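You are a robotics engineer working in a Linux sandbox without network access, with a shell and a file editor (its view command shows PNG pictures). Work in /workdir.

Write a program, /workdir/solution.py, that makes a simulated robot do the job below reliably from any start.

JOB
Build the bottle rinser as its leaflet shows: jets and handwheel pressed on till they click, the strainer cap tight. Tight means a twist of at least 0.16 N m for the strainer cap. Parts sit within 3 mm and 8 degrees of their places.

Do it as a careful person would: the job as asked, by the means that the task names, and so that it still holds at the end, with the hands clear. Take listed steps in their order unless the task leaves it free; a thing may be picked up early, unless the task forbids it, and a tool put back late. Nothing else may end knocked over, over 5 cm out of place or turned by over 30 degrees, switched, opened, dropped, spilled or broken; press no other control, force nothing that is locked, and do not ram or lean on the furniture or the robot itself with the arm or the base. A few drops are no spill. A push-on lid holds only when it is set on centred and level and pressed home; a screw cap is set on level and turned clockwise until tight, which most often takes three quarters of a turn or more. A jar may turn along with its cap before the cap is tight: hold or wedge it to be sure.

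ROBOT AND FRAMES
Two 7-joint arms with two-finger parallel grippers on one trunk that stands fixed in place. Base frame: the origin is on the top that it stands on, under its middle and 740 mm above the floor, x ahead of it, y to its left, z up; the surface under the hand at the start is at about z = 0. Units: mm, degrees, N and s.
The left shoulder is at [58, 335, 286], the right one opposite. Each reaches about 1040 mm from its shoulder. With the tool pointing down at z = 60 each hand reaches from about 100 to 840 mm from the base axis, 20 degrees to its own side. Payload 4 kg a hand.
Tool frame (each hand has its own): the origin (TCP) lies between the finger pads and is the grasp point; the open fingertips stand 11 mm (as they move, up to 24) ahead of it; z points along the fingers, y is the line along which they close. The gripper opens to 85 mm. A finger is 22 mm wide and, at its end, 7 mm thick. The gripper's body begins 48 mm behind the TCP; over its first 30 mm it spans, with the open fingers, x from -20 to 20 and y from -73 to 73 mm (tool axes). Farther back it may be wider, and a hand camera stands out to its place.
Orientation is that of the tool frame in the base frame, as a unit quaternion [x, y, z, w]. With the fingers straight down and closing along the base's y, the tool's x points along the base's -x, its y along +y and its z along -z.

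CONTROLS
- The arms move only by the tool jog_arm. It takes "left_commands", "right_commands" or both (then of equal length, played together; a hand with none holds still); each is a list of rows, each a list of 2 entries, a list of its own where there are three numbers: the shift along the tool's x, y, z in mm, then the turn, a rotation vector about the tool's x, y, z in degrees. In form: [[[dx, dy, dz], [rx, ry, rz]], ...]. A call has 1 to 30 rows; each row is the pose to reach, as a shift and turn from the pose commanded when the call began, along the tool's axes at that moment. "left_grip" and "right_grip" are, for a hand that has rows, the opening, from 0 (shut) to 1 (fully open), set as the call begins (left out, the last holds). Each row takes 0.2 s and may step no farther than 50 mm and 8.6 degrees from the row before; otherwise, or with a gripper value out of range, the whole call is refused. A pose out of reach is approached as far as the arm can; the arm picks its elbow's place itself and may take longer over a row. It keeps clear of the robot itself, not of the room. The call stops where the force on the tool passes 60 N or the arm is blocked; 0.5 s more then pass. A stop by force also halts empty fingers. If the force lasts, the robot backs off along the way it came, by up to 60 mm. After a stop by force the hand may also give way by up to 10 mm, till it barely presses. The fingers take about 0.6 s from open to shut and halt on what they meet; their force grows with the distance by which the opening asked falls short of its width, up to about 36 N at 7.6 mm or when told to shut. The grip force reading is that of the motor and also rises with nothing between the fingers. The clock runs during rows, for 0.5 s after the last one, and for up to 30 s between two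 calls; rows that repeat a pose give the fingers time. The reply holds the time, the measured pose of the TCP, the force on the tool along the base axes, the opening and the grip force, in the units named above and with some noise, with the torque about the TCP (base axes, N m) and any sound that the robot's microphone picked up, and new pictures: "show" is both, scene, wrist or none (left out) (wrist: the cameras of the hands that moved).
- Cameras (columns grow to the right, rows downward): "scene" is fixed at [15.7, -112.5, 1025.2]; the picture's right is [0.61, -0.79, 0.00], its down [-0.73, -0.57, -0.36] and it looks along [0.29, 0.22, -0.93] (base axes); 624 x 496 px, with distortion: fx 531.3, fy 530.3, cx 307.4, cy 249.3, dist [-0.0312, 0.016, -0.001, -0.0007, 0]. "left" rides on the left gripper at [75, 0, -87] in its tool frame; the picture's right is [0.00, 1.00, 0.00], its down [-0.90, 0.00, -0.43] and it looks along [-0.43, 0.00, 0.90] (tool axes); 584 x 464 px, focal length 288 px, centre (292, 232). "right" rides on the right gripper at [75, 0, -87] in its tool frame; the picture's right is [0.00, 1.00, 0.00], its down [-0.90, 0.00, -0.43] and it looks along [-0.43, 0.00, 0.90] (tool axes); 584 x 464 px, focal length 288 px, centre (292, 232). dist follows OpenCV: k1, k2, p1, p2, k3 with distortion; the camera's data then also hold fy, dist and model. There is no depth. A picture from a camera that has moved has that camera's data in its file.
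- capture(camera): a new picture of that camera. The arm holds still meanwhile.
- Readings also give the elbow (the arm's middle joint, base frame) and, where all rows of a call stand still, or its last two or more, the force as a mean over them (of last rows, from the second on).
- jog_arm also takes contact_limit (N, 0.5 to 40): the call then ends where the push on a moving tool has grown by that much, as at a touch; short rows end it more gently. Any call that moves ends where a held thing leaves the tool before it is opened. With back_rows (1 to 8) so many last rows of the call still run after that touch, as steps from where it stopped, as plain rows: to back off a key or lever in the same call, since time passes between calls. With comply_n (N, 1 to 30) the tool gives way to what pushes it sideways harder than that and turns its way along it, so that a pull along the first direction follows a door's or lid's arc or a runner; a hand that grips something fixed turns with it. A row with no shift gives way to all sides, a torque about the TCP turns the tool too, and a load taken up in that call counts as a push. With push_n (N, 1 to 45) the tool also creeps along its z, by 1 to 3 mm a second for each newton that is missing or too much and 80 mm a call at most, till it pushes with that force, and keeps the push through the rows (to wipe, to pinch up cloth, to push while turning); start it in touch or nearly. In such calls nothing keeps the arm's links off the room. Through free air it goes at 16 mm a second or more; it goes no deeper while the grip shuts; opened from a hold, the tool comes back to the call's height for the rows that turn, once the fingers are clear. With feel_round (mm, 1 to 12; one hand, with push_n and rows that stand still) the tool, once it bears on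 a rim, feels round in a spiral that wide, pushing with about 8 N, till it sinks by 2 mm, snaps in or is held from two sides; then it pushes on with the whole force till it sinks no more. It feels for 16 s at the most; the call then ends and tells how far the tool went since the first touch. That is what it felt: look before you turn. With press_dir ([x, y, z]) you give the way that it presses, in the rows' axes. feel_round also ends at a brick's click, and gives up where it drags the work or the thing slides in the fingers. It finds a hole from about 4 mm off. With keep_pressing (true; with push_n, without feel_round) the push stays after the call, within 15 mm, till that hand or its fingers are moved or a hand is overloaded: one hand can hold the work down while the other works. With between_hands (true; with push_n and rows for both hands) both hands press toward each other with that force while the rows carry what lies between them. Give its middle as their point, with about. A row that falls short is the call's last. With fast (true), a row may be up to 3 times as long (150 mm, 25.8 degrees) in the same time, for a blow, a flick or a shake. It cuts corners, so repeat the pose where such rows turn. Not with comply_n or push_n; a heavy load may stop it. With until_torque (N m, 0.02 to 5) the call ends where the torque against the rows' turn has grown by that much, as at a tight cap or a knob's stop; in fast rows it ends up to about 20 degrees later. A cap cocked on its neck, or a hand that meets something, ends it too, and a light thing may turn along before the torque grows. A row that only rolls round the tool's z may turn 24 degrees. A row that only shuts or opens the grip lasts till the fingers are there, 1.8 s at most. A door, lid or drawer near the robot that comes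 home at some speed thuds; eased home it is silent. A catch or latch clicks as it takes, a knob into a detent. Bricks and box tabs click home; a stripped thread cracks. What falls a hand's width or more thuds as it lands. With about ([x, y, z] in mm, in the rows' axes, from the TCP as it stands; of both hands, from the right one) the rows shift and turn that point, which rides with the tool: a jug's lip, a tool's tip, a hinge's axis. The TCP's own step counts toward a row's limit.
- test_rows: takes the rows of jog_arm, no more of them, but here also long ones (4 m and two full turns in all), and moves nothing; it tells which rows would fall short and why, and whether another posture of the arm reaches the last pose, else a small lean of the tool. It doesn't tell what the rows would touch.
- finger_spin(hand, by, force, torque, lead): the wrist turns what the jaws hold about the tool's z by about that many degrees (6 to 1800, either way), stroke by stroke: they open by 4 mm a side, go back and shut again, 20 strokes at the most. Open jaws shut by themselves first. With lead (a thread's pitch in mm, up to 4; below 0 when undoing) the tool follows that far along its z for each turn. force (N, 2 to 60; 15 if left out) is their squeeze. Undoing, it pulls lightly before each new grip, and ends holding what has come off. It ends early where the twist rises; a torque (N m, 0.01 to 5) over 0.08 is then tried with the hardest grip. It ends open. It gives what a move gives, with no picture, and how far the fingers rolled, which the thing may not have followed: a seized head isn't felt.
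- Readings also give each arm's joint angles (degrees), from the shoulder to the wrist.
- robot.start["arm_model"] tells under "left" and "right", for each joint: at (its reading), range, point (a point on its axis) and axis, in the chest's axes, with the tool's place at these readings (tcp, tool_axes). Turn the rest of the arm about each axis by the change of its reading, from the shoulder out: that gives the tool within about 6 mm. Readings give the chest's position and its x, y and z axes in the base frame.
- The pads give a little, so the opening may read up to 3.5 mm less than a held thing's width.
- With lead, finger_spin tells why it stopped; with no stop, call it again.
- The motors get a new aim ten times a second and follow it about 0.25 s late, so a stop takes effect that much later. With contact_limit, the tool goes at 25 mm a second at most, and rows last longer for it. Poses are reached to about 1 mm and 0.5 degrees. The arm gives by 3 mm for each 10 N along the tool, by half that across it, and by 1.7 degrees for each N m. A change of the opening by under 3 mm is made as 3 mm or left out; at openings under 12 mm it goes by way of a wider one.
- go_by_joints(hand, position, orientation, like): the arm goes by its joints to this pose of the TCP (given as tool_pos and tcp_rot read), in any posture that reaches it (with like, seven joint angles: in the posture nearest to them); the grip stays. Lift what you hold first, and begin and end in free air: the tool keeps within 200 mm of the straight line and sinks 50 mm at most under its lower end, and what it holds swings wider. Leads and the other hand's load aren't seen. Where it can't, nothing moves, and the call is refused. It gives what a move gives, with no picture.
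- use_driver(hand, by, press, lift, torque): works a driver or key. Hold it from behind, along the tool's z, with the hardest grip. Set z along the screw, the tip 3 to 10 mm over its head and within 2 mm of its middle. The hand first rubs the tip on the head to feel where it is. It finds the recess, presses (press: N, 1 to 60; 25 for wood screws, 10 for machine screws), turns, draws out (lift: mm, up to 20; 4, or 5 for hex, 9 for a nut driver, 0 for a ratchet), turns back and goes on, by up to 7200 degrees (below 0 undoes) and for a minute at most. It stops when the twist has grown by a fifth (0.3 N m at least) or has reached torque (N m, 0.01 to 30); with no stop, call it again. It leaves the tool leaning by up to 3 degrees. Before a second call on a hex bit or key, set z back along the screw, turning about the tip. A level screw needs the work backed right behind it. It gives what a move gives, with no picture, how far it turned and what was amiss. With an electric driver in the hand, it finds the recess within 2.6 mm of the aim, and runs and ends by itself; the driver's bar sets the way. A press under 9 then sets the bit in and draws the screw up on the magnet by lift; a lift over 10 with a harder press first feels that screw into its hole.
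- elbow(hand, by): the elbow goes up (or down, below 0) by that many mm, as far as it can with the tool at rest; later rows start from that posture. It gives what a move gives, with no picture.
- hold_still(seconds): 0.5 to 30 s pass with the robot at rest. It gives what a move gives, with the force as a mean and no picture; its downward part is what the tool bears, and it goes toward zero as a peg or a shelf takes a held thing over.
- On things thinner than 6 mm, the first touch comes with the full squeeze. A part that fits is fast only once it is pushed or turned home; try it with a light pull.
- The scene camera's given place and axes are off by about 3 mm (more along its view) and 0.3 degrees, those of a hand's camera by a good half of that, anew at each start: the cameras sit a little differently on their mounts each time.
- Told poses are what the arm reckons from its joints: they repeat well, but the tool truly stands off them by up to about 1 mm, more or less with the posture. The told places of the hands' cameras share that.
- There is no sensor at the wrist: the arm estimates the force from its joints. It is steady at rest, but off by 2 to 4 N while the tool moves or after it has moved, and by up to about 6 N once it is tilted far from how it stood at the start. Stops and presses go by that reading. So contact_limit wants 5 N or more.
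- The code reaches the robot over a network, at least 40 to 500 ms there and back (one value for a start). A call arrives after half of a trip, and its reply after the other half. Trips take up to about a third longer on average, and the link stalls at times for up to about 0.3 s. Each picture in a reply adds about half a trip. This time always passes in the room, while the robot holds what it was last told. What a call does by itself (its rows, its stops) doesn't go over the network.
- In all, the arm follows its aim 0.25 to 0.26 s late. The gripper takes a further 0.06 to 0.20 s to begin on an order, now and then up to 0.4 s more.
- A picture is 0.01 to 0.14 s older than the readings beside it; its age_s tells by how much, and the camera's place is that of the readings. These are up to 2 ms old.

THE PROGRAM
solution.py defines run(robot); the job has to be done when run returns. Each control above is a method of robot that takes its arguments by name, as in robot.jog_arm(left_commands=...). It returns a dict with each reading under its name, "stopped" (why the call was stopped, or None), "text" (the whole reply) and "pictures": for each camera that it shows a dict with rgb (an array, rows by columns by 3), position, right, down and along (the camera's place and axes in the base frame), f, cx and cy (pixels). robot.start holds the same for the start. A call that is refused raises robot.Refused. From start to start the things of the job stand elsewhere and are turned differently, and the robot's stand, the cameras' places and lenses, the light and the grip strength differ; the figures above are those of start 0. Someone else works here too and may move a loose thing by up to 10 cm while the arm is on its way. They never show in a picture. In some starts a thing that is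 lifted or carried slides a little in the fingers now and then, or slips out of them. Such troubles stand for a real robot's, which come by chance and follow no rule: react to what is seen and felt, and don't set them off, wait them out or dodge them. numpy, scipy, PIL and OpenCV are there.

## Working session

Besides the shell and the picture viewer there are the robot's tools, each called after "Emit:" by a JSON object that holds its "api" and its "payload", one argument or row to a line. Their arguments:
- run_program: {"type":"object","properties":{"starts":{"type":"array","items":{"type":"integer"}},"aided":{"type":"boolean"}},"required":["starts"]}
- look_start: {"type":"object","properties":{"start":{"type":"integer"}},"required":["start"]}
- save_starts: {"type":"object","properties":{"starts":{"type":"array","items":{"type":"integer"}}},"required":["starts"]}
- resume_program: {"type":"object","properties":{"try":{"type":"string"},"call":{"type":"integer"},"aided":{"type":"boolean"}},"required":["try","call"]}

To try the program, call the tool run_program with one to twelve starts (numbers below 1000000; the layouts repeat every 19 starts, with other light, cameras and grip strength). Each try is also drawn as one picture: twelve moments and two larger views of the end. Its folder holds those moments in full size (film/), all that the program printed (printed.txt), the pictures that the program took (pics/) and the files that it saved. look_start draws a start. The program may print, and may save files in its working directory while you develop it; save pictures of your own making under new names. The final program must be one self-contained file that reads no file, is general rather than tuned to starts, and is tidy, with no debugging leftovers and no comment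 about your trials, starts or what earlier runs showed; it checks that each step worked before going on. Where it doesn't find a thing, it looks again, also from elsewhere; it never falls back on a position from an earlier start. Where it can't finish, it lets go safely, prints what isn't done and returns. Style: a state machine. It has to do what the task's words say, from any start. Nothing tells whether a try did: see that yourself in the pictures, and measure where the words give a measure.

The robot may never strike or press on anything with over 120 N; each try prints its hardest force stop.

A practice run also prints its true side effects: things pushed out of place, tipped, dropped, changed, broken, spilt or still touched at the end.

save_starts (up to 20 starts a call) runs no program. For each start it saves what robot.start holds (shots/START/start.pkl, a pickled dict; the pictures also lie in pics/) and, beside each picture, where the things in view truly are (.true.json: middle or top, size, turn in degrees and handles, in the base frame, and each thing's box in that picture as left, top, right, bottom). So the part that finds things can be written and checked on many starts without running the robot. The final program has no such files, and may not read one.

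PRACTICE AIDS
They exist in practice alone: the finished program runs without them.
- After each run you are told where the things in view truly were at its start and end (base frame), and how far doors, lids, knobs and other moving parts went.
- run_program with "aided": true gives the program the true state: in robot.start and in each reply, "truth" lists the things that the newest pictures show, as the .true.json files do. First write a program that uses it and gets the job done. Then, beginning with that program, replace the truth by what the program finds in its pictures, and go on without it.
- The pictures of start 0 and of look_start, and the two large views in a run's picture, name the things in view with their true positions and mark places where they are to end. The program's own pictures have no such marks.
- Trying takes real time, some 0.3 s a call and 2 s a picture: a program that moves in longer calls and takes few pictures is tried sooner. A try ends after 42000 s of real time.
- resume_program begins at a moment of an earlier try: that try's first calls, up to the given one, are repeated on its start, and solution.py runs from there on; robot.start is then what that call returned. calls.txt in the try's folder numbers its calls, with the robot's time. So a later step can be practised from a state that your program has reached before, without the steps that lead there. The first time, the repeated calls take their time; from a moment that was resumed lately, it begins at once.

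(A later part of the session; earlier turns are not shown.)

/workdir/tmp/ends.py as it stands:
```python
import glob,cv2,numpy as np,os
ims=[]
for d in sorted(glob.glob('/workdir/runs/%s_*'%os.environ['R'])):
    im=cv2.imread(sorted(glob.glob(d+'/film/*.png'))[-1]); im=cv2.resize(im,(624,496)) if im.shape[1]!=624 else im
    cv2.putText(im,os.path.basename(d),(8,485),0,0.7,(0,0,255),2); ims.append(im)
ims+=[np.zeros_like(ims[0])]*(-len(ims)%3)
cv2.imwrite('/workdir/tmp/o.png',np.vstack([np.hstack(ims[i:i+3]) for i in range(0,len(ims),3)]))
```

View /workdir/tmp/o.png

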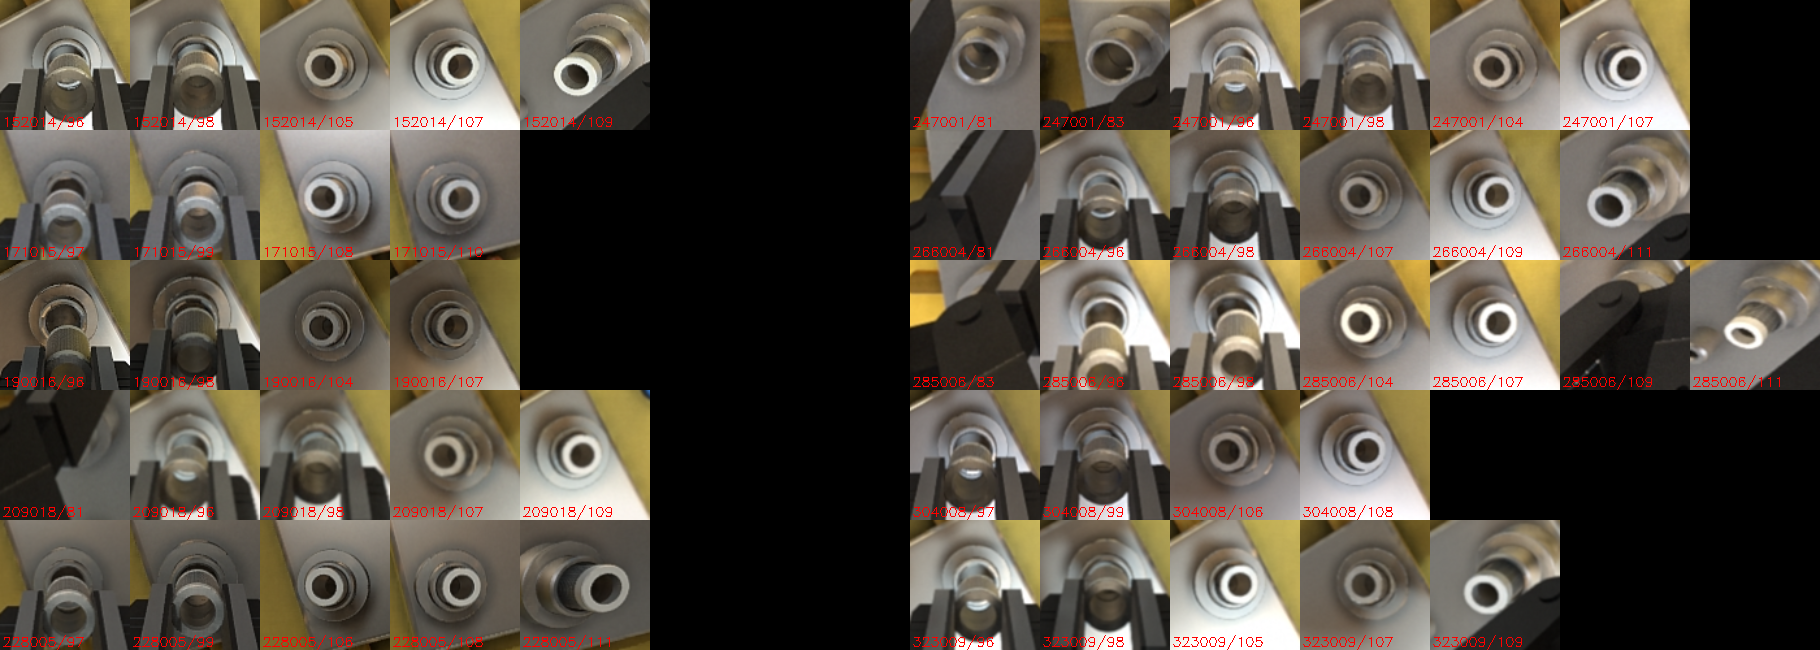

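Emit:
{"api": "run_program", "payload": {
  "starts": [342010,361011,380012,399017,418000]
}}

```text
start 342010: the program ran to its end; ended at 1312 s after 656 calls; force stops 0; side effects: none; picture: runs/037_start342010/film.png
truly, at the start (base frame, mm): cup seal middle [197.0, 170.0, 17.0], turned 143.0 degrees; neck cone middle [192.0, 330.0, 14.0], turned 34.0 degrees; cup seal middle [38.0, 205.0, 5.0], turned 151.0 degrees; neck cone middle [284.0, 163.0, 26.0], turned 135.0 degrees; cup seal middle [271.0, 287.0, 17.0], turned -158.0 degrees; neck cone middle [387.0, 278.0, 26.0], turned -150.0 degrees; cup seal middle [338.0, -218.0, 17.0], turned -153.0 degrees; neck cone middle [390.0, 138.0, 26.0], turned 100.0 degrees; mesh strainer middle [183.0, -185.0, 29.0], turned 87.0 degrees; spray jet middle [272.0, -215.0, 22.0], turned 123.0 degrees; spray jet middle [433.0, 2.0, 17.0], turned 14.0 degrees; spray jet middle [395.0, -434.0, 10.0], turned 146.0 degrees; spray jet middle [360.0, -344.0, 22.0], turned -162.0 degrees; strainer cap middle [302.0, -290.0, 26.0], turned -90.0 degrees; valve handwheel middle [180.0, -345.0, 23.0], turned -90.0 degrees; rinser leaflet middle [569.0, -51.0, 133.0], turned -90.0 degrees
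truly, at the end (base frame, mm): neck cone middle [234.0, 20.0, 61.0], turned 15.0 degrees; neck cone middle [320.0, 20.0, 61.0], turned 116.0 degrees; cup seal middle [320.0, -67.0, 43.0], turned 62.0 degrees; neck cone middle [234.0, -66.0, 61.0], turned 140.0 degrees; cup seal middle [320.0, 19.0, 43.0], turned -123.0 degrees; neck cone middle [320.0, -66.0, 61.0], turned 36.0 degrees; spray jet middle [234.0, 20.0, 81.0], turned 143.0 degrees; spray jet middle [234.0, -66.0, 80.0], turned -172.0 degrees; spray jet middle [320.0, -66.0, 81.0], turned -16.0 degrees; spray jet middle [320.0, 20.0, 80.0], turned -142.0 degrees; strainer cap middle [322.0, -138.0, 64.0], turned 49.0 degrees; valve handwheel middle [235.0, -138.0, 59.0], turned -10.0 degrees; blue work t-shirt middle [305.0, 518.0, 44.0], its own corners (two of the hem, then the upper outer ends) [[399.0, 527.0, 5.0], [294.0, 498.0, 2.0], [385.0, 647.0, 12.0], [374.0, 458.0, 1.0]], the middle of its top edge [194.0, 550.0, 5.0], 12% lying open
1 x strainer: home; 1 x cap: tight; 1 x handwheel: clicked home; 4 x seal: home; 4 x cone: home; 4 x jet: clicked home

start 361011: the program ran to its end; ended at 1387 s after 611 calls; force stops 0; side effects: none; picture: runs/037_start361011/film.png
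truly, at the start (base frame, mm): cup seal middle [320.0, 369.0, 5.0], turned 1.0 degrees; neck cone middle [309.0, 256.0, 26.0], turned -67.0 degrees; cup seal middle [212.0, 294.0, 14.0], turned -79.0 degrees; neck cone middle [361.0, 178.0, 26.0], turned -94.0 degrees; cup seal middle [99.0, 143.0, 5.0], turned -41.0 degrees; neck cone middle [493.0, 285.0, 20.0], turned 164.0 degrees; cup seal middle [326.0, -180.0, 17.0], turned -43.0 degrees; neck cone middle [432.0, 184.0, 26.0], turned 77.0 degrees; mesh strainer middle [196.0, -139.0, 17.0], turned -24.0 degrees; spray jet middle [471.0, 24.0, 22.0], turned 14.0 degrees; spray jet middle [466.0, -25.0, 19.0], turned 47.0 degrees; spray jet middle [408.0, -314.0, 22.0], turned 155.0 degrees; spray jet middle [338.0, -356.0, 17.0], turned -36.0 degrees; strainer cap middle [380.0, -262.0, 26.0], turned 104.0 degrees; valve handwheel middle [254.0, -271.0, 23.0], turned 27.0 degrees; rinser leaflet middle [614.0, -49.0, 133.0], turned -88.0 degrees
truly, at the end (base frame, mm): neck cone middle [285.0, -16.0, 61.0], turned -85.0 degrees; neck cone middle [370.0, 70.0, 61.0], turned 15.0 degrees; cup seal middle [284.0, -16.0, 43.0], turned -10.0 degrees; neck cone middle [284.0, 69.0, 61.0], turned 177.0 degrees; cup seal middle [370.0, 70.0, 43.0], turned 48.0 degrees; neck cone middle [370.0, -16.0, 61.0], turned 71.0 degrees; spray jet middle [370.0, -16.0, 81.0], turned 168.0 degrees; spray jet middle [284.0, 70.0, 81.0], turned -175.0 degrees; spray jet middle [370.0, 70.0, 81.0], turned 140.0 degrees; spray jet middle [285.0, -16.0, 80.0], turned -176.0 degrees; strainer cap middle [373.0, -88.0, 64.0], turned 67.0 degrees; valve handwheel middle [286.0, -88.0, 59.0], turned 157.0 degrees; blue work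 t-shirt middle [355.0, 568.0, 44.0], its own corners (two of the hem, then the upper outer ends) [[449.0, 577.0, 5.0], [344.0, 548.0, 2.0], [435.0, 697.0, 12.0], [424.0, 508.0, 1.0]], the middle of its top edge [244.0, 600.0, 5.0], 12% lying open
1 x strainer: home; 1 x cap: tight; 1 x handwheel: clicked home; 4 x seal: home; 4 x cone: home; 4 x jet: clicked home

start 380012: the program ran to its end; ended at 1300 s after 627 calls; force stops 0; side effects: none; picture: runs/037_start380012/film.png
truly, at the start (base frame, mm): cup seal middle [280.0, 148.0, 17.0], turned -87.0 degrees; neck cone middle [189.0, 337.0, 14.0], turned -94.0 degrees; cup seal middle [364.0, 256.0, 17.0], turned -89.0 degrees; neck cone middle [345.0, 173.0, 26.0], turned -90.0 degrees; cup seal middle [355.0, 348.0, 17.0], turned -126.0 degrees; neck cone middle [427.0, 346.0, 26.0], turned -12.0 degrees; cup seal middle [397.0, -150.0, 17.0], turned 151.0 degrees; neck cone middle [423.0, 202.0, 26.0], turned -177.0 degrees; mesh strainer middle [205.0, -150.0, 17.0], turned -14.0 degrees; spray jet middle [349.0, -162.0, 22.0], turned -83.0 degrees; spray jet middle [507.0, -197.0, 10.0], turned -11.0 degrees; spray jet middle [445.0, -234.0, 57.0], turned -90.0 degrees; spray jet middle [386.0, -322.0, 22.0], turned -10.0 degrees; strainer cap middle [326.0, -282.0, 26.0], turned -127.0 degrees; valve handwheel middle [229.0, -318.0, 23.0], turned 171.0 degrees; rinser base middle [338.0, 0.0, 36.0], turned -90.0 degrees
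truly, at the end (base frame, mm): neck cone middle [284.0, 70.0, 61.0], turned -115.0 degrees; cup seal middle [284.0, -16.0, 43.0], turned -179.0 degrees; neck cone middle [370.0, -16.0, 61.0], turned -180.0 degrees; neck cone middle [370.0, 70.0, 61.0], turned 10.0 degrees; cup seal middle [370.0, 70.0, 43.0], turned -180.0 degrees; neck cone middle [284.0, -15.0, 61.0], turned 180.0 degrees; spray jet middle [370.0, -16.0, 81.0], turned -126.0 degrees; spray jet middle [284.0, -16.0, 80.0], turned -4.0 degrees; spray jet middle [370.0, 70.0, 81.0], turned 11.0 degrees; spray jet middle [284.0, 70.0, 81.0], turned -126.0 degrees; strainer cap middle [372.0, -88.0, 64.0], turned -21.0 degrees; valve handwheel middle [285.0, -88.0, 59.0], turned -62.0 degrees; blue work t-shirt middle [355.0, 568.0, 44.0], its own corners (two of the hem, then the upper outer ends) [[449.0, 577.0, 5.0], [344.0, 548.0, 2.0], [435.0, 697.0, 12.0], [424.0, 508.0, 1.0]], the middle of its top edge [244.0, 600.0, 5.0], 12% lying open
1 x strainer: home; 1 x cap: tight; 1 x handwheel: clicked home; 4 x seal: home; 4 x cone: home; 4 x jet: clicked home

start 399017: the program ran to its end; ended at 1588 s after 747 calls; force stops 0; side effects: none; picture: runs/037_start399017/film.png
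truly, at the start (base frame, mm): cup seal middle [250.0, 57.0, 17.0], turned -128.0 degrees; neck cone middle [200.0, 162.0, 20.0], turned 173.0 degrees; cup seal middle [265.0, 255.0, 14.0], turned 102.0 degrees; neck cone middle [345.0, 73.0, 26.0], turned -90.0 degrees; cup seal middle [313.0, 245.0, 17.0], turned 88.0 degrees; neck cone middle [450.0, 223.0, 26.0], turned 69.0 degrees; cup seal middle [356.0, -282.0, 17.0], turned -115.0 degrees; neck cone middle [461.0, 80.0, 26.0], turned -111.0 degrees; mesh strainer middle [257.0, -247.0, 29.0], turned 66.0 degrees; spray jet middle [500.0, -140.0, 15.0], turned 138.0 degrees; spray jet middle [519.0, -312.0, 10.0], turned -154.0 degrees; spray jet middle [396.0, -399.0, 22.0], turned -179.0 degrees; spray jet middle [345.0, -396.0, 22.0], turned 115.0 degrees; strainer cap middle [388.0, -468.0, 20.0], turned 46.0 degrees; valve handwheel middle [192.0, -266.0, 11.0], turned 30.0 degrees; rinser leaflet middle [627.0, -101.0, 133.0], turned -92.0 degrees
truly, at the end (base frame, mm): cup seal middle [285.0, -117.0, 43.0], turned 119.0 degrees; neck cone middle [285.0, -31.0, 61.0], turned -134.0 degrees; cup seal middle [285.0, -30.0, 43.0], turned 32.0 degrees; neck cone middle [285.0, -117.0, 61.0], turned -73.0 degrees; cup seal middle [371.0, -117.0, 43.0], turned -131.0 degrees; neck cone middle [370.0, -31.0, 61.0], turned 62.0 degrees; cup seal middle [371.0, -30.0, 43.0], turned -105.0 degrees; neck cone middle [371.0, -116.0, 61.0], turned -171.0 degrees; spray jet middle [371.0, -116.0, 80.0], turned -83.0 degrees; spray jet middle [286.0, -117.0, 81.0], turned -108.0 degrees; spray jet middle [285.0, -31.0, 81.0], turned 163.0 degrees; spray jet middle [370.0, -30.0, 80.0], turned 165.0 degrees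; strainer cap middle [373.0, -188.0, 64.0], turned 110.0 degrees; valve handwheel middle [286.0, -189.0, 59.0], turned 65.0 degrees; blue work t-shirt middle [355.0, 468.0, 44.0], its own corners (two of the hem, then the upper outer ends) [[449.0, 477.0, 5.0], [344.0, 448.0, 2.0], [435.0, 597.0, 12.0], [424.0, 408.0, 1.0]], the middle of its top edge [244.0, 500.0, 5.0], 12% lying open; rinser base middle [339.0, -101.0, 36.0], turned -90.0 degrees
pick: the fingers met something
carry: stopped (left hand): the held thing left the tool; the commanded pose is now the measured one
recover: the jet isn't in the fingers
pick: the jet isn't in the fingers
pick: the fingers met something
1 x strainer: home; 1 x cap: tight; 1 x handwheel: clicked home; 4 x seal: home; 4 x cone: home; 4 x jet: clicked home

start 418000: the program ran to its end; ended at 1148 s after 601 calls; force stops 0; side effects: none; picture: runs/037_start418000/film.png
truly, at the start (base frame, mm): cup seal middle [249.0, 340.0, 17.0], turned 168.0 degrees; neck cone middle [199.0, 167.0, 20.0], turned -79.0 degrees; cup seal middle [332.0, 367.0, 5.0], turned -138.0 degrees; neck cone middle [345.0, 173.0, 26.0], turned -90.0 degrees; cup seal middle [142.0, 293.0, 5.0], turned 113.0 degrees; neck cone middle [439.0, 308.0, 26.0], turned 118.0 degrees; cup seal middle [357.0, -162.0, 17.0], turned -90.0 degrees; neck cone middle [439.0, 185.0, 26.0], turned -19.0 degrees; mesh strainer middle [299.0, -308.0, 29.0], turned 37.0 degrees; spray jet middle [514.0, 30.0, 10.0], turned -159.0 degrees; spray jet middle [445.0, -182.0, 57.0], turned -90.0 degrees; spray jet middle [395.0, -311.0, 22.0], turned -128.0 degrees; spray jet middle [342.0, -307.0, 22.0], turned 46.0 degrees; strainer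 cap middle [398.0, -231.0, 26.0], turned -105.0 degrees; valve handwheel middle [236.0, -160.0, 23.0], turned -74.0 degrees; rinser leaflet middle [631.0, 13.0, 133.0], turned -90.0 degrees
truly, at the end (base frame, mm): neck cone middle [371.0, 70.0, 61.0], turned -27.0 degrees; cup seal middle [284.0, -16.0, 43.0], turned 104.0 degrees; neck cone middle [285.0, -16.0, 61.0], turned -94.0 degrees; cup seal middle [284.0, 70.0, 43.0], turned 151.0 degrees; neck cone middle [284.0, 71.0, 61.0], turned 27.0 degrees; cup seal middle [371.0, 70.0, 43.0], turned -31.0 degrees; neck cone middle [370.0, -16.0, 61.0], turned -99.0 degrees; spray jet middle [284.0, -16.0, 80.0], turned 75.0 degrees; spray jet middle [370.0, 70.0, 81.0], turned 10.0 degrees; spray jet middle [284.0, 70.0, 80.0], turned -131.0 degrees; spray jet middle [370.0, -16.0, 80.0], turned 31.0 degrees; strainer cap middle [372.0, -88.0, 64.0], turned -168.0 degrees; valve handwheel middle [285.0, -88.0, 59.0], turned 36.0 degrees; blue work t-shirt middle [355.0, 568.0, 44.0], its own corners (two of the hem, then the upper outer ends) [[449.0, 577.0, 5.0], [344.0, 548.0, 2.0], [435.0, 697.0, 12.0], [424.0, 508.0, 1.0]], the middle of its top edge [244.0, 600.0, 5.0], 12% lying open
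pick: the cone isn't where it was
1 x strainer: home; 1 x cap: tight; 1 x handwheel: clicked home; 4 x seal: home; 4 x cone: home; 4 x jet: clicked home
```

```bash
cd /workdir && md5sum solution.py && R=037 python3 tmp/ends.py
```

```text
fa3a9028df682b5b434ca2ed51d3f9cc  solution.py
```

View /workdir/tmp/o.png

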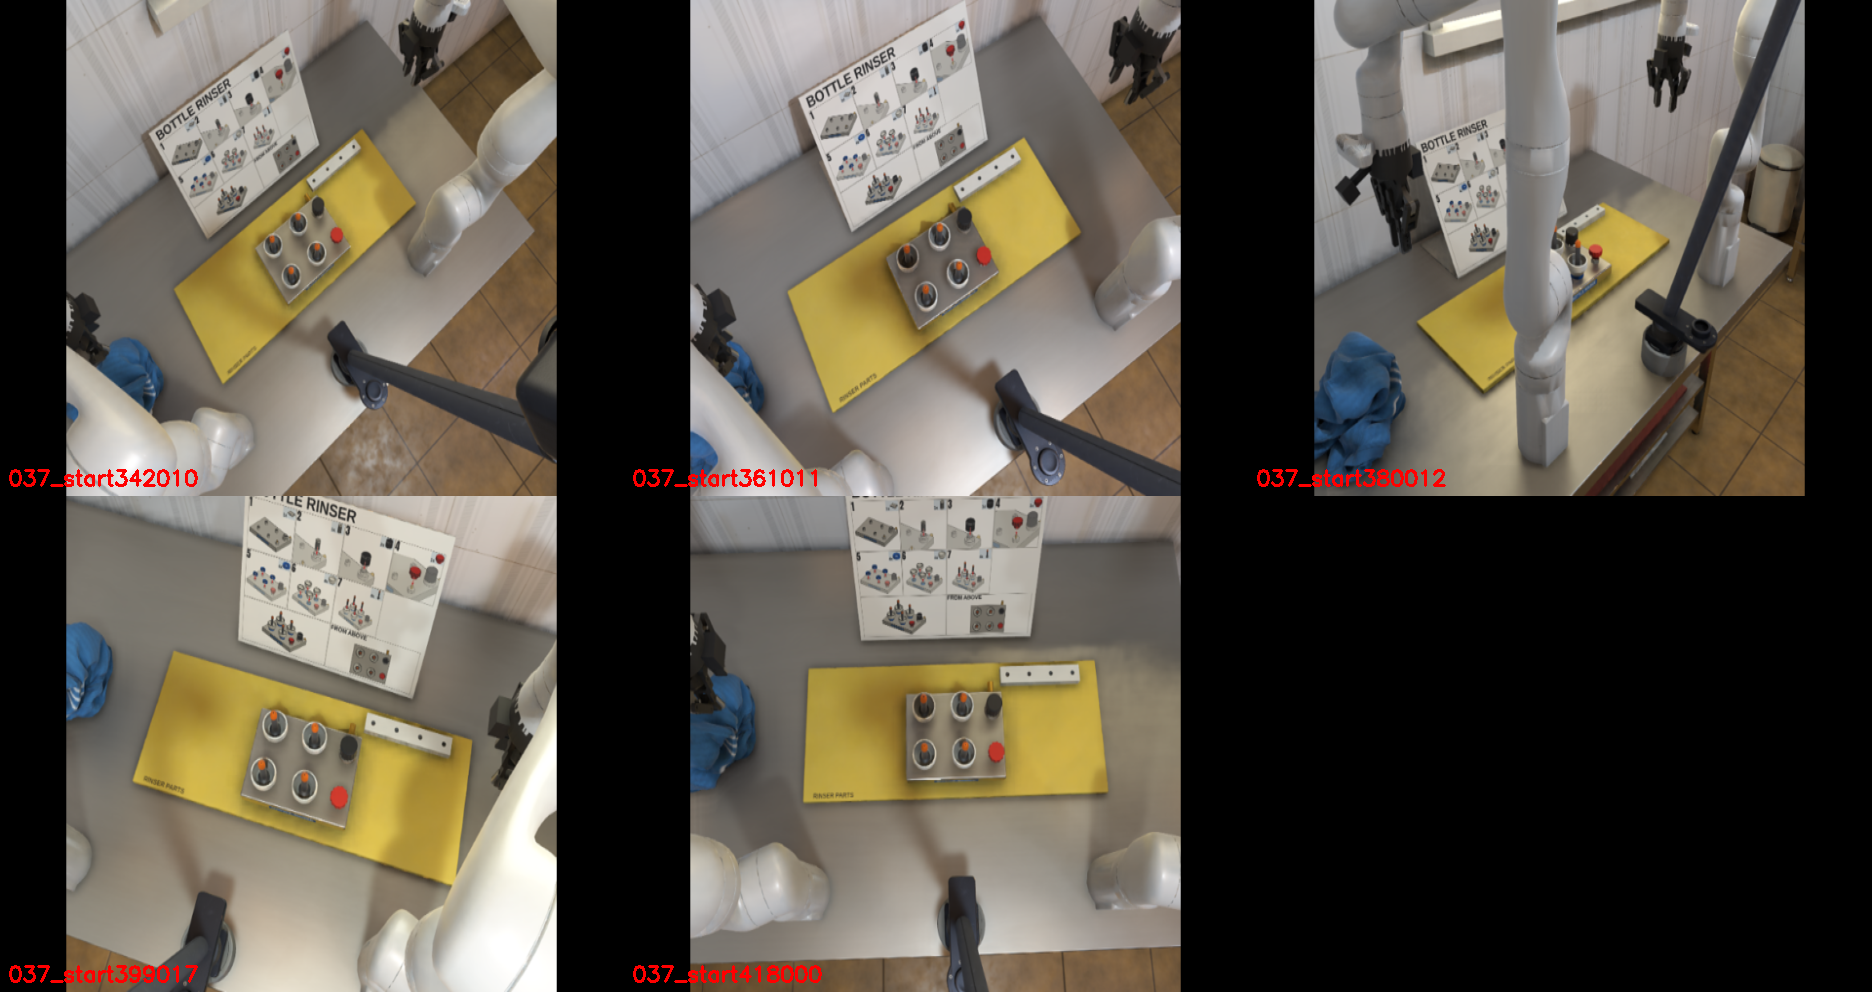

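Emit:
{"api": "run_program", "payload": {
  "starts": [437002,456003,475007,494013]
}}

```text
start 437002: the program ran to its end; ended at 1351 s after 625 calls; force stops 0; side effects: none; picture: runs/038_start437002/film.png
truly, at the start (base frame, mm): cup seal middle [207.0, 289.0, 12.0], turned 40.0 degrees; neck cone middle [278.0, 299.0, 26.0], turned 76.0 degrees; cup seal middle [362.0, 340.0, 17.0], turned -4.0 degrees; neck cone middle [345.0, 173.0, 26.0], turned -90.0 degrees; cup seal middle [219.0, 363.0, 11.0], turned 175.0 degrees; neck cone middle [472.0, 309.0, 26.0], turned -169.0 degrees; cup seal middle [382.0, -171.0, 17.0], turned 21.0 degrees; neck cone middle [430.0, 173.0, 26.0], turned -90.0 degrees; mesh strainer middle [250.0, -267.0, 29.0], turned 41.0 degrees; spray jet middle [508.0, -104.0, 10.0], turned -13.0 degrees; spray jet middle [508.0, -191.0, 10.0], turned -111.0 degrees; spray jet middle [362.0, -310.0, 22.0], turned 141.0 degrees; spray jet middle [377.0, -357.0, 17.0], turned -56.0 degrees; strainer cap middle [437.0, -330.0, 26.0], turned -136.0 degrees; valve handwheel middle [276.0, -346.0, 23.0], turned 111.0 degrees; rinser leaflet middle [620.0, -73.0, 133.0], turned -90.0 degrees
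truly, at the end (base frame, mm): cup seal middle [284.0, 70.0, 43.0], turned -116.0 degrees; neck cone middle [370.0, 70.0, 61.0], turned 36.0 degrees; neck cone middle [284.0, 71.0, 61.0], turned -152.0 degrees; cup seal middle [284.0, -16.0, 43.0], turned -81.0 degrees; neck cone middle [370.0, -15.0, 61.0], turned 85.0 degrees; cup seal middle [370.0, 71.0, 43.0], turned 101.0 degrees; neck cone middle [284.0, -15.0, 61.0], turned -90.0 degrees; spray jet middle [369.0, -15.0, 81.0], turned -13.0 degrees; spray jet middle [284.0, -16.0, 80.0], turned -13.0 degrees; spray jet middle [370.0, 70.0, 81.0], turned 166.0 degrees; spray jet middle [284.0, 71.0, 81.0], turned 140.0 degrees; strainer cap middle [372.0, -88.0, 64.0], turned -83.0 degrees; valve handwheel middle [285.0, -88.0, 59.0], turned -106.0 degrees; blue work t-shirt middle [355.0, 568.0, 44.0], its own corners (two of the hem, then the upper outer ends) [[449.0, 577.0, 5.0], [344.0, 548.0, 2.0], [435.0, 697.0, 12.0], [424.0, 508.0, 1.0]], the middle of its top edge [244.0, 600.0, 5.0], 12% lying open
pick: the seal isn't in the fingers
1 x strainer: home; 1 x cap: tight; 1 x handwheel: clicked home; 4 x seal: home; 4 x cone: home; 4 x jet: clicked home

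start 456003: the program ran to its end; ended at 1169 s after 594 calls; force stops 0; side effects: none; picture: runs/038_start456003/film.png
truly, at the start (base frame, mm): cup seal middle [372.0, 355.0, 14.0], turned 80.0 degrees; neck cone middle [201.0, 313.0, 20.0], turned -98.0 degrees; cup seal middle [211.0, 227.0, 13.0], turned 18.0 degrees; neck cone middle [345.0, 173.0, 26.0], turned -90.0 degrees; cup seal middle [298.0, 287.0, 17.0], turned 165.0 degrees; neck cone middle [489.0, 266.0, 21.0], turned -35.0 degrees; cup seal middle [390.0, -183.0, 17.0], turned 79.0 degrees; neck cone middle [430.0, 173.0, 26.0], turned -90.0 degrees; mesh strainer middle [174.0, 113.0, 17.0], turned -77.0 degrees; spray jet middle [484.0, -86.0, 17.0], turned 148.0 degrees; spray jet middle [445.0, -182.0, 57.0], turned -90.0 degrees; spray jet middle [323.0, -291.0, 22.0], turned 175.0 degrees; spray jet middle [380.0, -391.0, 10.0], turned -110.0 degrees; strainer cap middle [382.0, -282.0, 26.0], turned 26.0 degrees; valve handwheel middle [315.0, -345.0, 23.0], turned 140.0 degrees; rinser leaflet middle [622.0, -2.0, 133.0], turned -90.0 degrees
truly, at the end (base frame, mm): cup seal middle [284.0, -16.0, 43.0], turned 83.0 degrees; neck cone middle [284.0, 70.0, 61.0], turned -67.0 degrees; cup seal middle [284.0, 70.0, 43.0], turned 96.0 degrees; neck cone middle [284.0, -15.0, 61.0], turned -87.0 degrees; neck cone middle [370.0, 70.0, 61.0], turned -59.0 degrees; cup seal middle [370.0, 70.0, 43.0], turned 79.0 degrees; neck cone middle [370.0, -16.0, 61.0], turned -124.0 degrees; spray jet middle [284.0, -16.0, 80.0], turned -69.0 degrees; spray jet middle [370.0, 70.0, 80.0], turned 11.0 degrees; spray jet middle [284.0, 70.0, 81.0], turned 140.0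 degrees; spray jet middle [370.0, -16.0, 80.0], turned -62.0 degrees; strainer cap middle [372.0, -88.0, 64.0], turned 139.0 degrees; valve handwheel middle [285.0, -88.0, 59.0], turned -109.0 degrees; blue work t-shirt middle [355.0, 568.0, 44.0], its own corners (two of the hem, then the upper outer ends) [[449.0, 577.0, 5.0], [344.0, 548.0, 2.0], [435.0, 697.0, 12.0], [424.0, 508.0, 1.0]], the middle of its top edge [244.0, 600.0, 5.0], 12% lying open
1 x strainer: home; 1 x cap: tight; 1 x handwheel: clicked home; 4 x seal: home; 4 x cone: home; 4 x jet: clicked home

start 475007: the program ran to its end; ended at 1434 s after 630 calls; force stops 0; side effects: none; picture: runs/038_start475007/film.png
truly, at the start (base frame, mm): cup seal middle [235.0, 237.0, 17.0], turned -1.0 degrees; neck cone middle [247.0, 368.0, 26.0], turned 29.0 degrees; cup seal middle [112.0, 185.0, 5.0], turned -120.0 degrees; neck cone middle [295.0, 223.0, 26.0], turned -90.0 degrees; cup seal middle [162.0, 335.0, 14.0], turned -112.0 degrees; neck cone middle [408.0, 349.0, 26.0], turned 20.0 degrees; cup seal middle [290.0, -132.0, 17.0], turned 140.0 degrees; neck cone middle [380.0, 223.0, 26.0], turned -90.0 degrees; mesh strainer middle [148.0, -127.0, 8.0], turned -84.0 degrees; spray jet middle [452.0, -36.0, 10.0], turned -2.0 degrees; spray jet middle [459.0, 94.0, 10.0], turned -24.0 degrees; spray jet middle [277.0, -254.0, 22.0], turned -36.0 degrees; spray jet middle [330.0, -269.0, 22.0], turned -94.0 degrees; strainer cap middle [302.0, -190.0, 26.0], turned -90.0 degrees; valve handwheel middle [184.0, -174.0, 23.0], turned -80.0 degrees; rinser leaflet middle [566.0, -27.0, 133.0], turned -90.0 degrees
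truly, at the end (base frame, mm): neck cone middle [320.0, 120.0, 61.0], turned -1.0 degrees; cup seal middle [233.0, 120.0, 43.0], turned -91.0 degrees; neck cone middle [234.0, 120.0, 61.0], turned -80.0 degrees; neck cone middle [234.0, 34.0, 61.0], turned 82.0 degrees; cup seal middle [321.0, 120.0, 43.0], turned -120.0 degrees; neck cone middle [320.0, 34.0, 61.0], turned 38.0 degrees; spray jet middle [320.0, 34.0, 81.0], turned 49.0 degrees; spray jet middle [233.0, 35.0, 81.0], turned -13.0 degrees; spray jet middle [234.0, 120.0, 80.0], turned -87.0 degrees; spray jet middle [320.0, 120.0, 81.0], turned 151.0 degrees; strainer cap middle [322.0, -38.0, 64.0], turned -10.0 degrees; valve handwheel middle [235.0, -38.0, 59.0], turned 6.0 degrees; blue work t-shirt middle [305.0, 618.0, 44.0], its own corners (two of the hem, then the upper outer ends) [[399.0, 627.0, 5.0], [294.0, 598.0, 2.0], [385.0, 747.0, 12.0], [374.0, 558.0, 1.0]], the middle of its top edge [194.0, 650.0, 5.0], 12% lying open
1 x strainer: home; 1 x cap: tight; 1 x handwheel: clicked home; 4 x seal: home; 4 x cone: home; 4 x jet: clicked home

start 494013: the program ran to its end; ended at 1452 s after 598 calls; force stops 1, the hardest at 60 N; side effects: none; picture: runs/038_start494013/film.png
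truly, at the start (base frame, mm): cup seal middle [311.0, 226.0, 17.0], turned 129.0 degrees; neck cone middle [226.0, 321.0, 18.0], turned -40.0 degrees; cup seal middle [225.0, 122.0, 17.0], turned -3.0 degrees; neck cone middle [345.0, 123.0, 26.0], turned -90.0 degrees; cup seal middle [324.0, 318.0, 5.0], turned -11.0 degrees; neck cone middle [439.0, 253.0, 26.0], turned 71.0 degrees; cup seal middle [355.0, -227.0, 17.0], turned -94.0 degrees; neck cone middle [452.0, 126.0, 26.0], turned 135.0 degrees; mesh strainer middle [168.0, -178.0, 17.0], turned -74.0 degrees; spray jet middle [485.0, -61.0, 16.0], turned 24.0 degrees; spray jet middle [493.0, 16.0, 16.0], turned -81.0 degrees; spray jet middle [416.0, -409.0, 16.0], turned 5.0 degrees; spray jet middle [324.0, -408.0, 16.0], turned -69.0 degrees; strainer cap middle [379.0, -333.0, 26.0], turned -129.0 degrees; valve handwheel middle [291.0, -249.0, 23.0], turned 13.0 degrees; rinser leaflet middle [622.0, -10.0, 133.0], turned -90.0 degrees
truly, at the end (base frame, mm): cup seal middle [370.0, -66.0, 43.0], turned 29.0 degrees; neck cone middle [284.0, 20.0, 61.0], turned 162.0 degrees; cup seal middle [284.0, -66.0, 43.0], turned 87.0 degrees; neck cone middle [284.0, -66.0, 61.0], turned -78.0 degrees; cup seal middle [284.0, 20.0, 43.0], turned -81.0 degrees; neck cone middle [369.0, 20.0, 61.0], turned 60.0 degrees; cup seal middle [371.0, 20.0, 43.0], turned -35.0 degrees; neck cone middle [370.0, -66.0, 61.0], turned 108.0 degrees; spray jet middle [370.0, -66.0, 80.0], turned 100.0 degrees; spray jet middle [284.0, -67.0, 81.0], turned 166.0 degrees; spray jet middle [370.0, 20.0, 81.0], turned 5.0 degrees; spray jet middle [284.0, 20.0, 80.0], turned 167.0 degrees; strainer cap middle [372.0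, -138.0, 64.0], turned -145.0 degrees; valve handwheel middle [285.0, -138.0, 59.0], turned -27.0 degrees; blue work t-shirt middle [355.0, 518.0, 44.0], its own corners (two of the hem, then the upper outer ends) [[449.0, 527.0, 5.0], [344.0, 498.0, 2.0], [435.0, 647.0, 12.0], [424.0, 458.0, 1.0]], the middle of its top edge [244.0, 550.0, 5.0], 12% lying open
1 x strainer: home; 1 x cap: tight; 1 x handwheel: clicked home; 4 x seal: home; 4 x cone: home; 4 x jet: clicked home
```

```bash
cd /workdir && md5sum solution.py runs/03[5-8]_*/solution.py | cut -c1-32 | sort | uniq -c && grep -nE "truth|pickle|open\(|trial|start [0-9]" solution.py; grep -n "print(" solution.py; cat runs/03[5-8]_*/printed.txt | sort | uniq -c; R=038 python3 tmp/ends.py
```

```text
     20 fa3a9028df682b5b434ca2ed51d3f9cc
1682:                print(f"{state.name.lower()}: {trouble}")
1686:        print("; ".join(f"{count} x {kind}: {outcome}" for (kind, outcome), count in outcomes.items()))
     18 1 x strainer: home; 1 x cap: tight; 1 x handwheel: clicked home; 4 x seal: home; 4 x cone: home; 4 x jet: clicked home
      1 1 x strainer: home; 1 x cap: tight; 1 x handwheel: fastened, but not seen to be home; 4 x seal: home; 4 x cone: home; 4 x jet: clicked home
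      2 carry: stopped (left hand): the held thing left the tool; the commanded pose is now the measured one
      1 pick: the cone isn't where it was
      2 pick: the fingers met something
      1 pick: the handwheel isn't where it was
      2 pick: the jet isn't in the fingers
      1 pick: the seal isn't in the fingers
      2 pick: the seal isn't where it was
      2 recover: the jet isn't in the fingers
```

View /workdir/tmp/o.png

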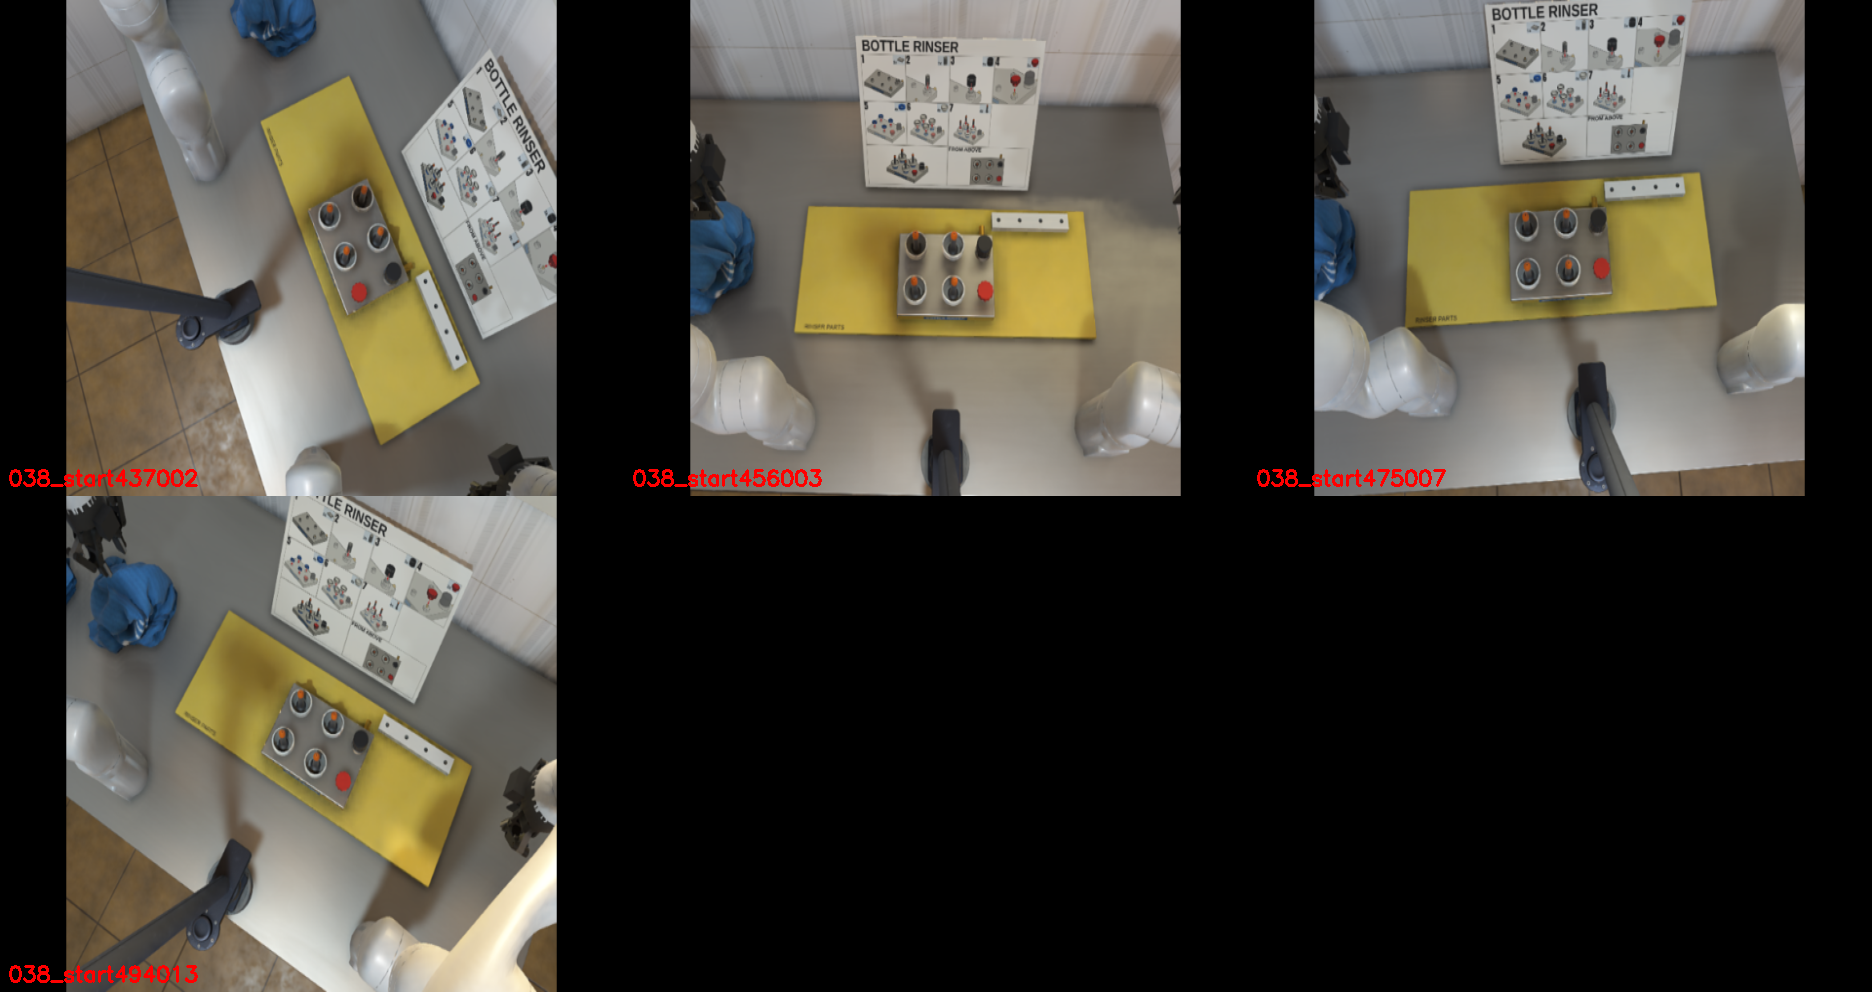

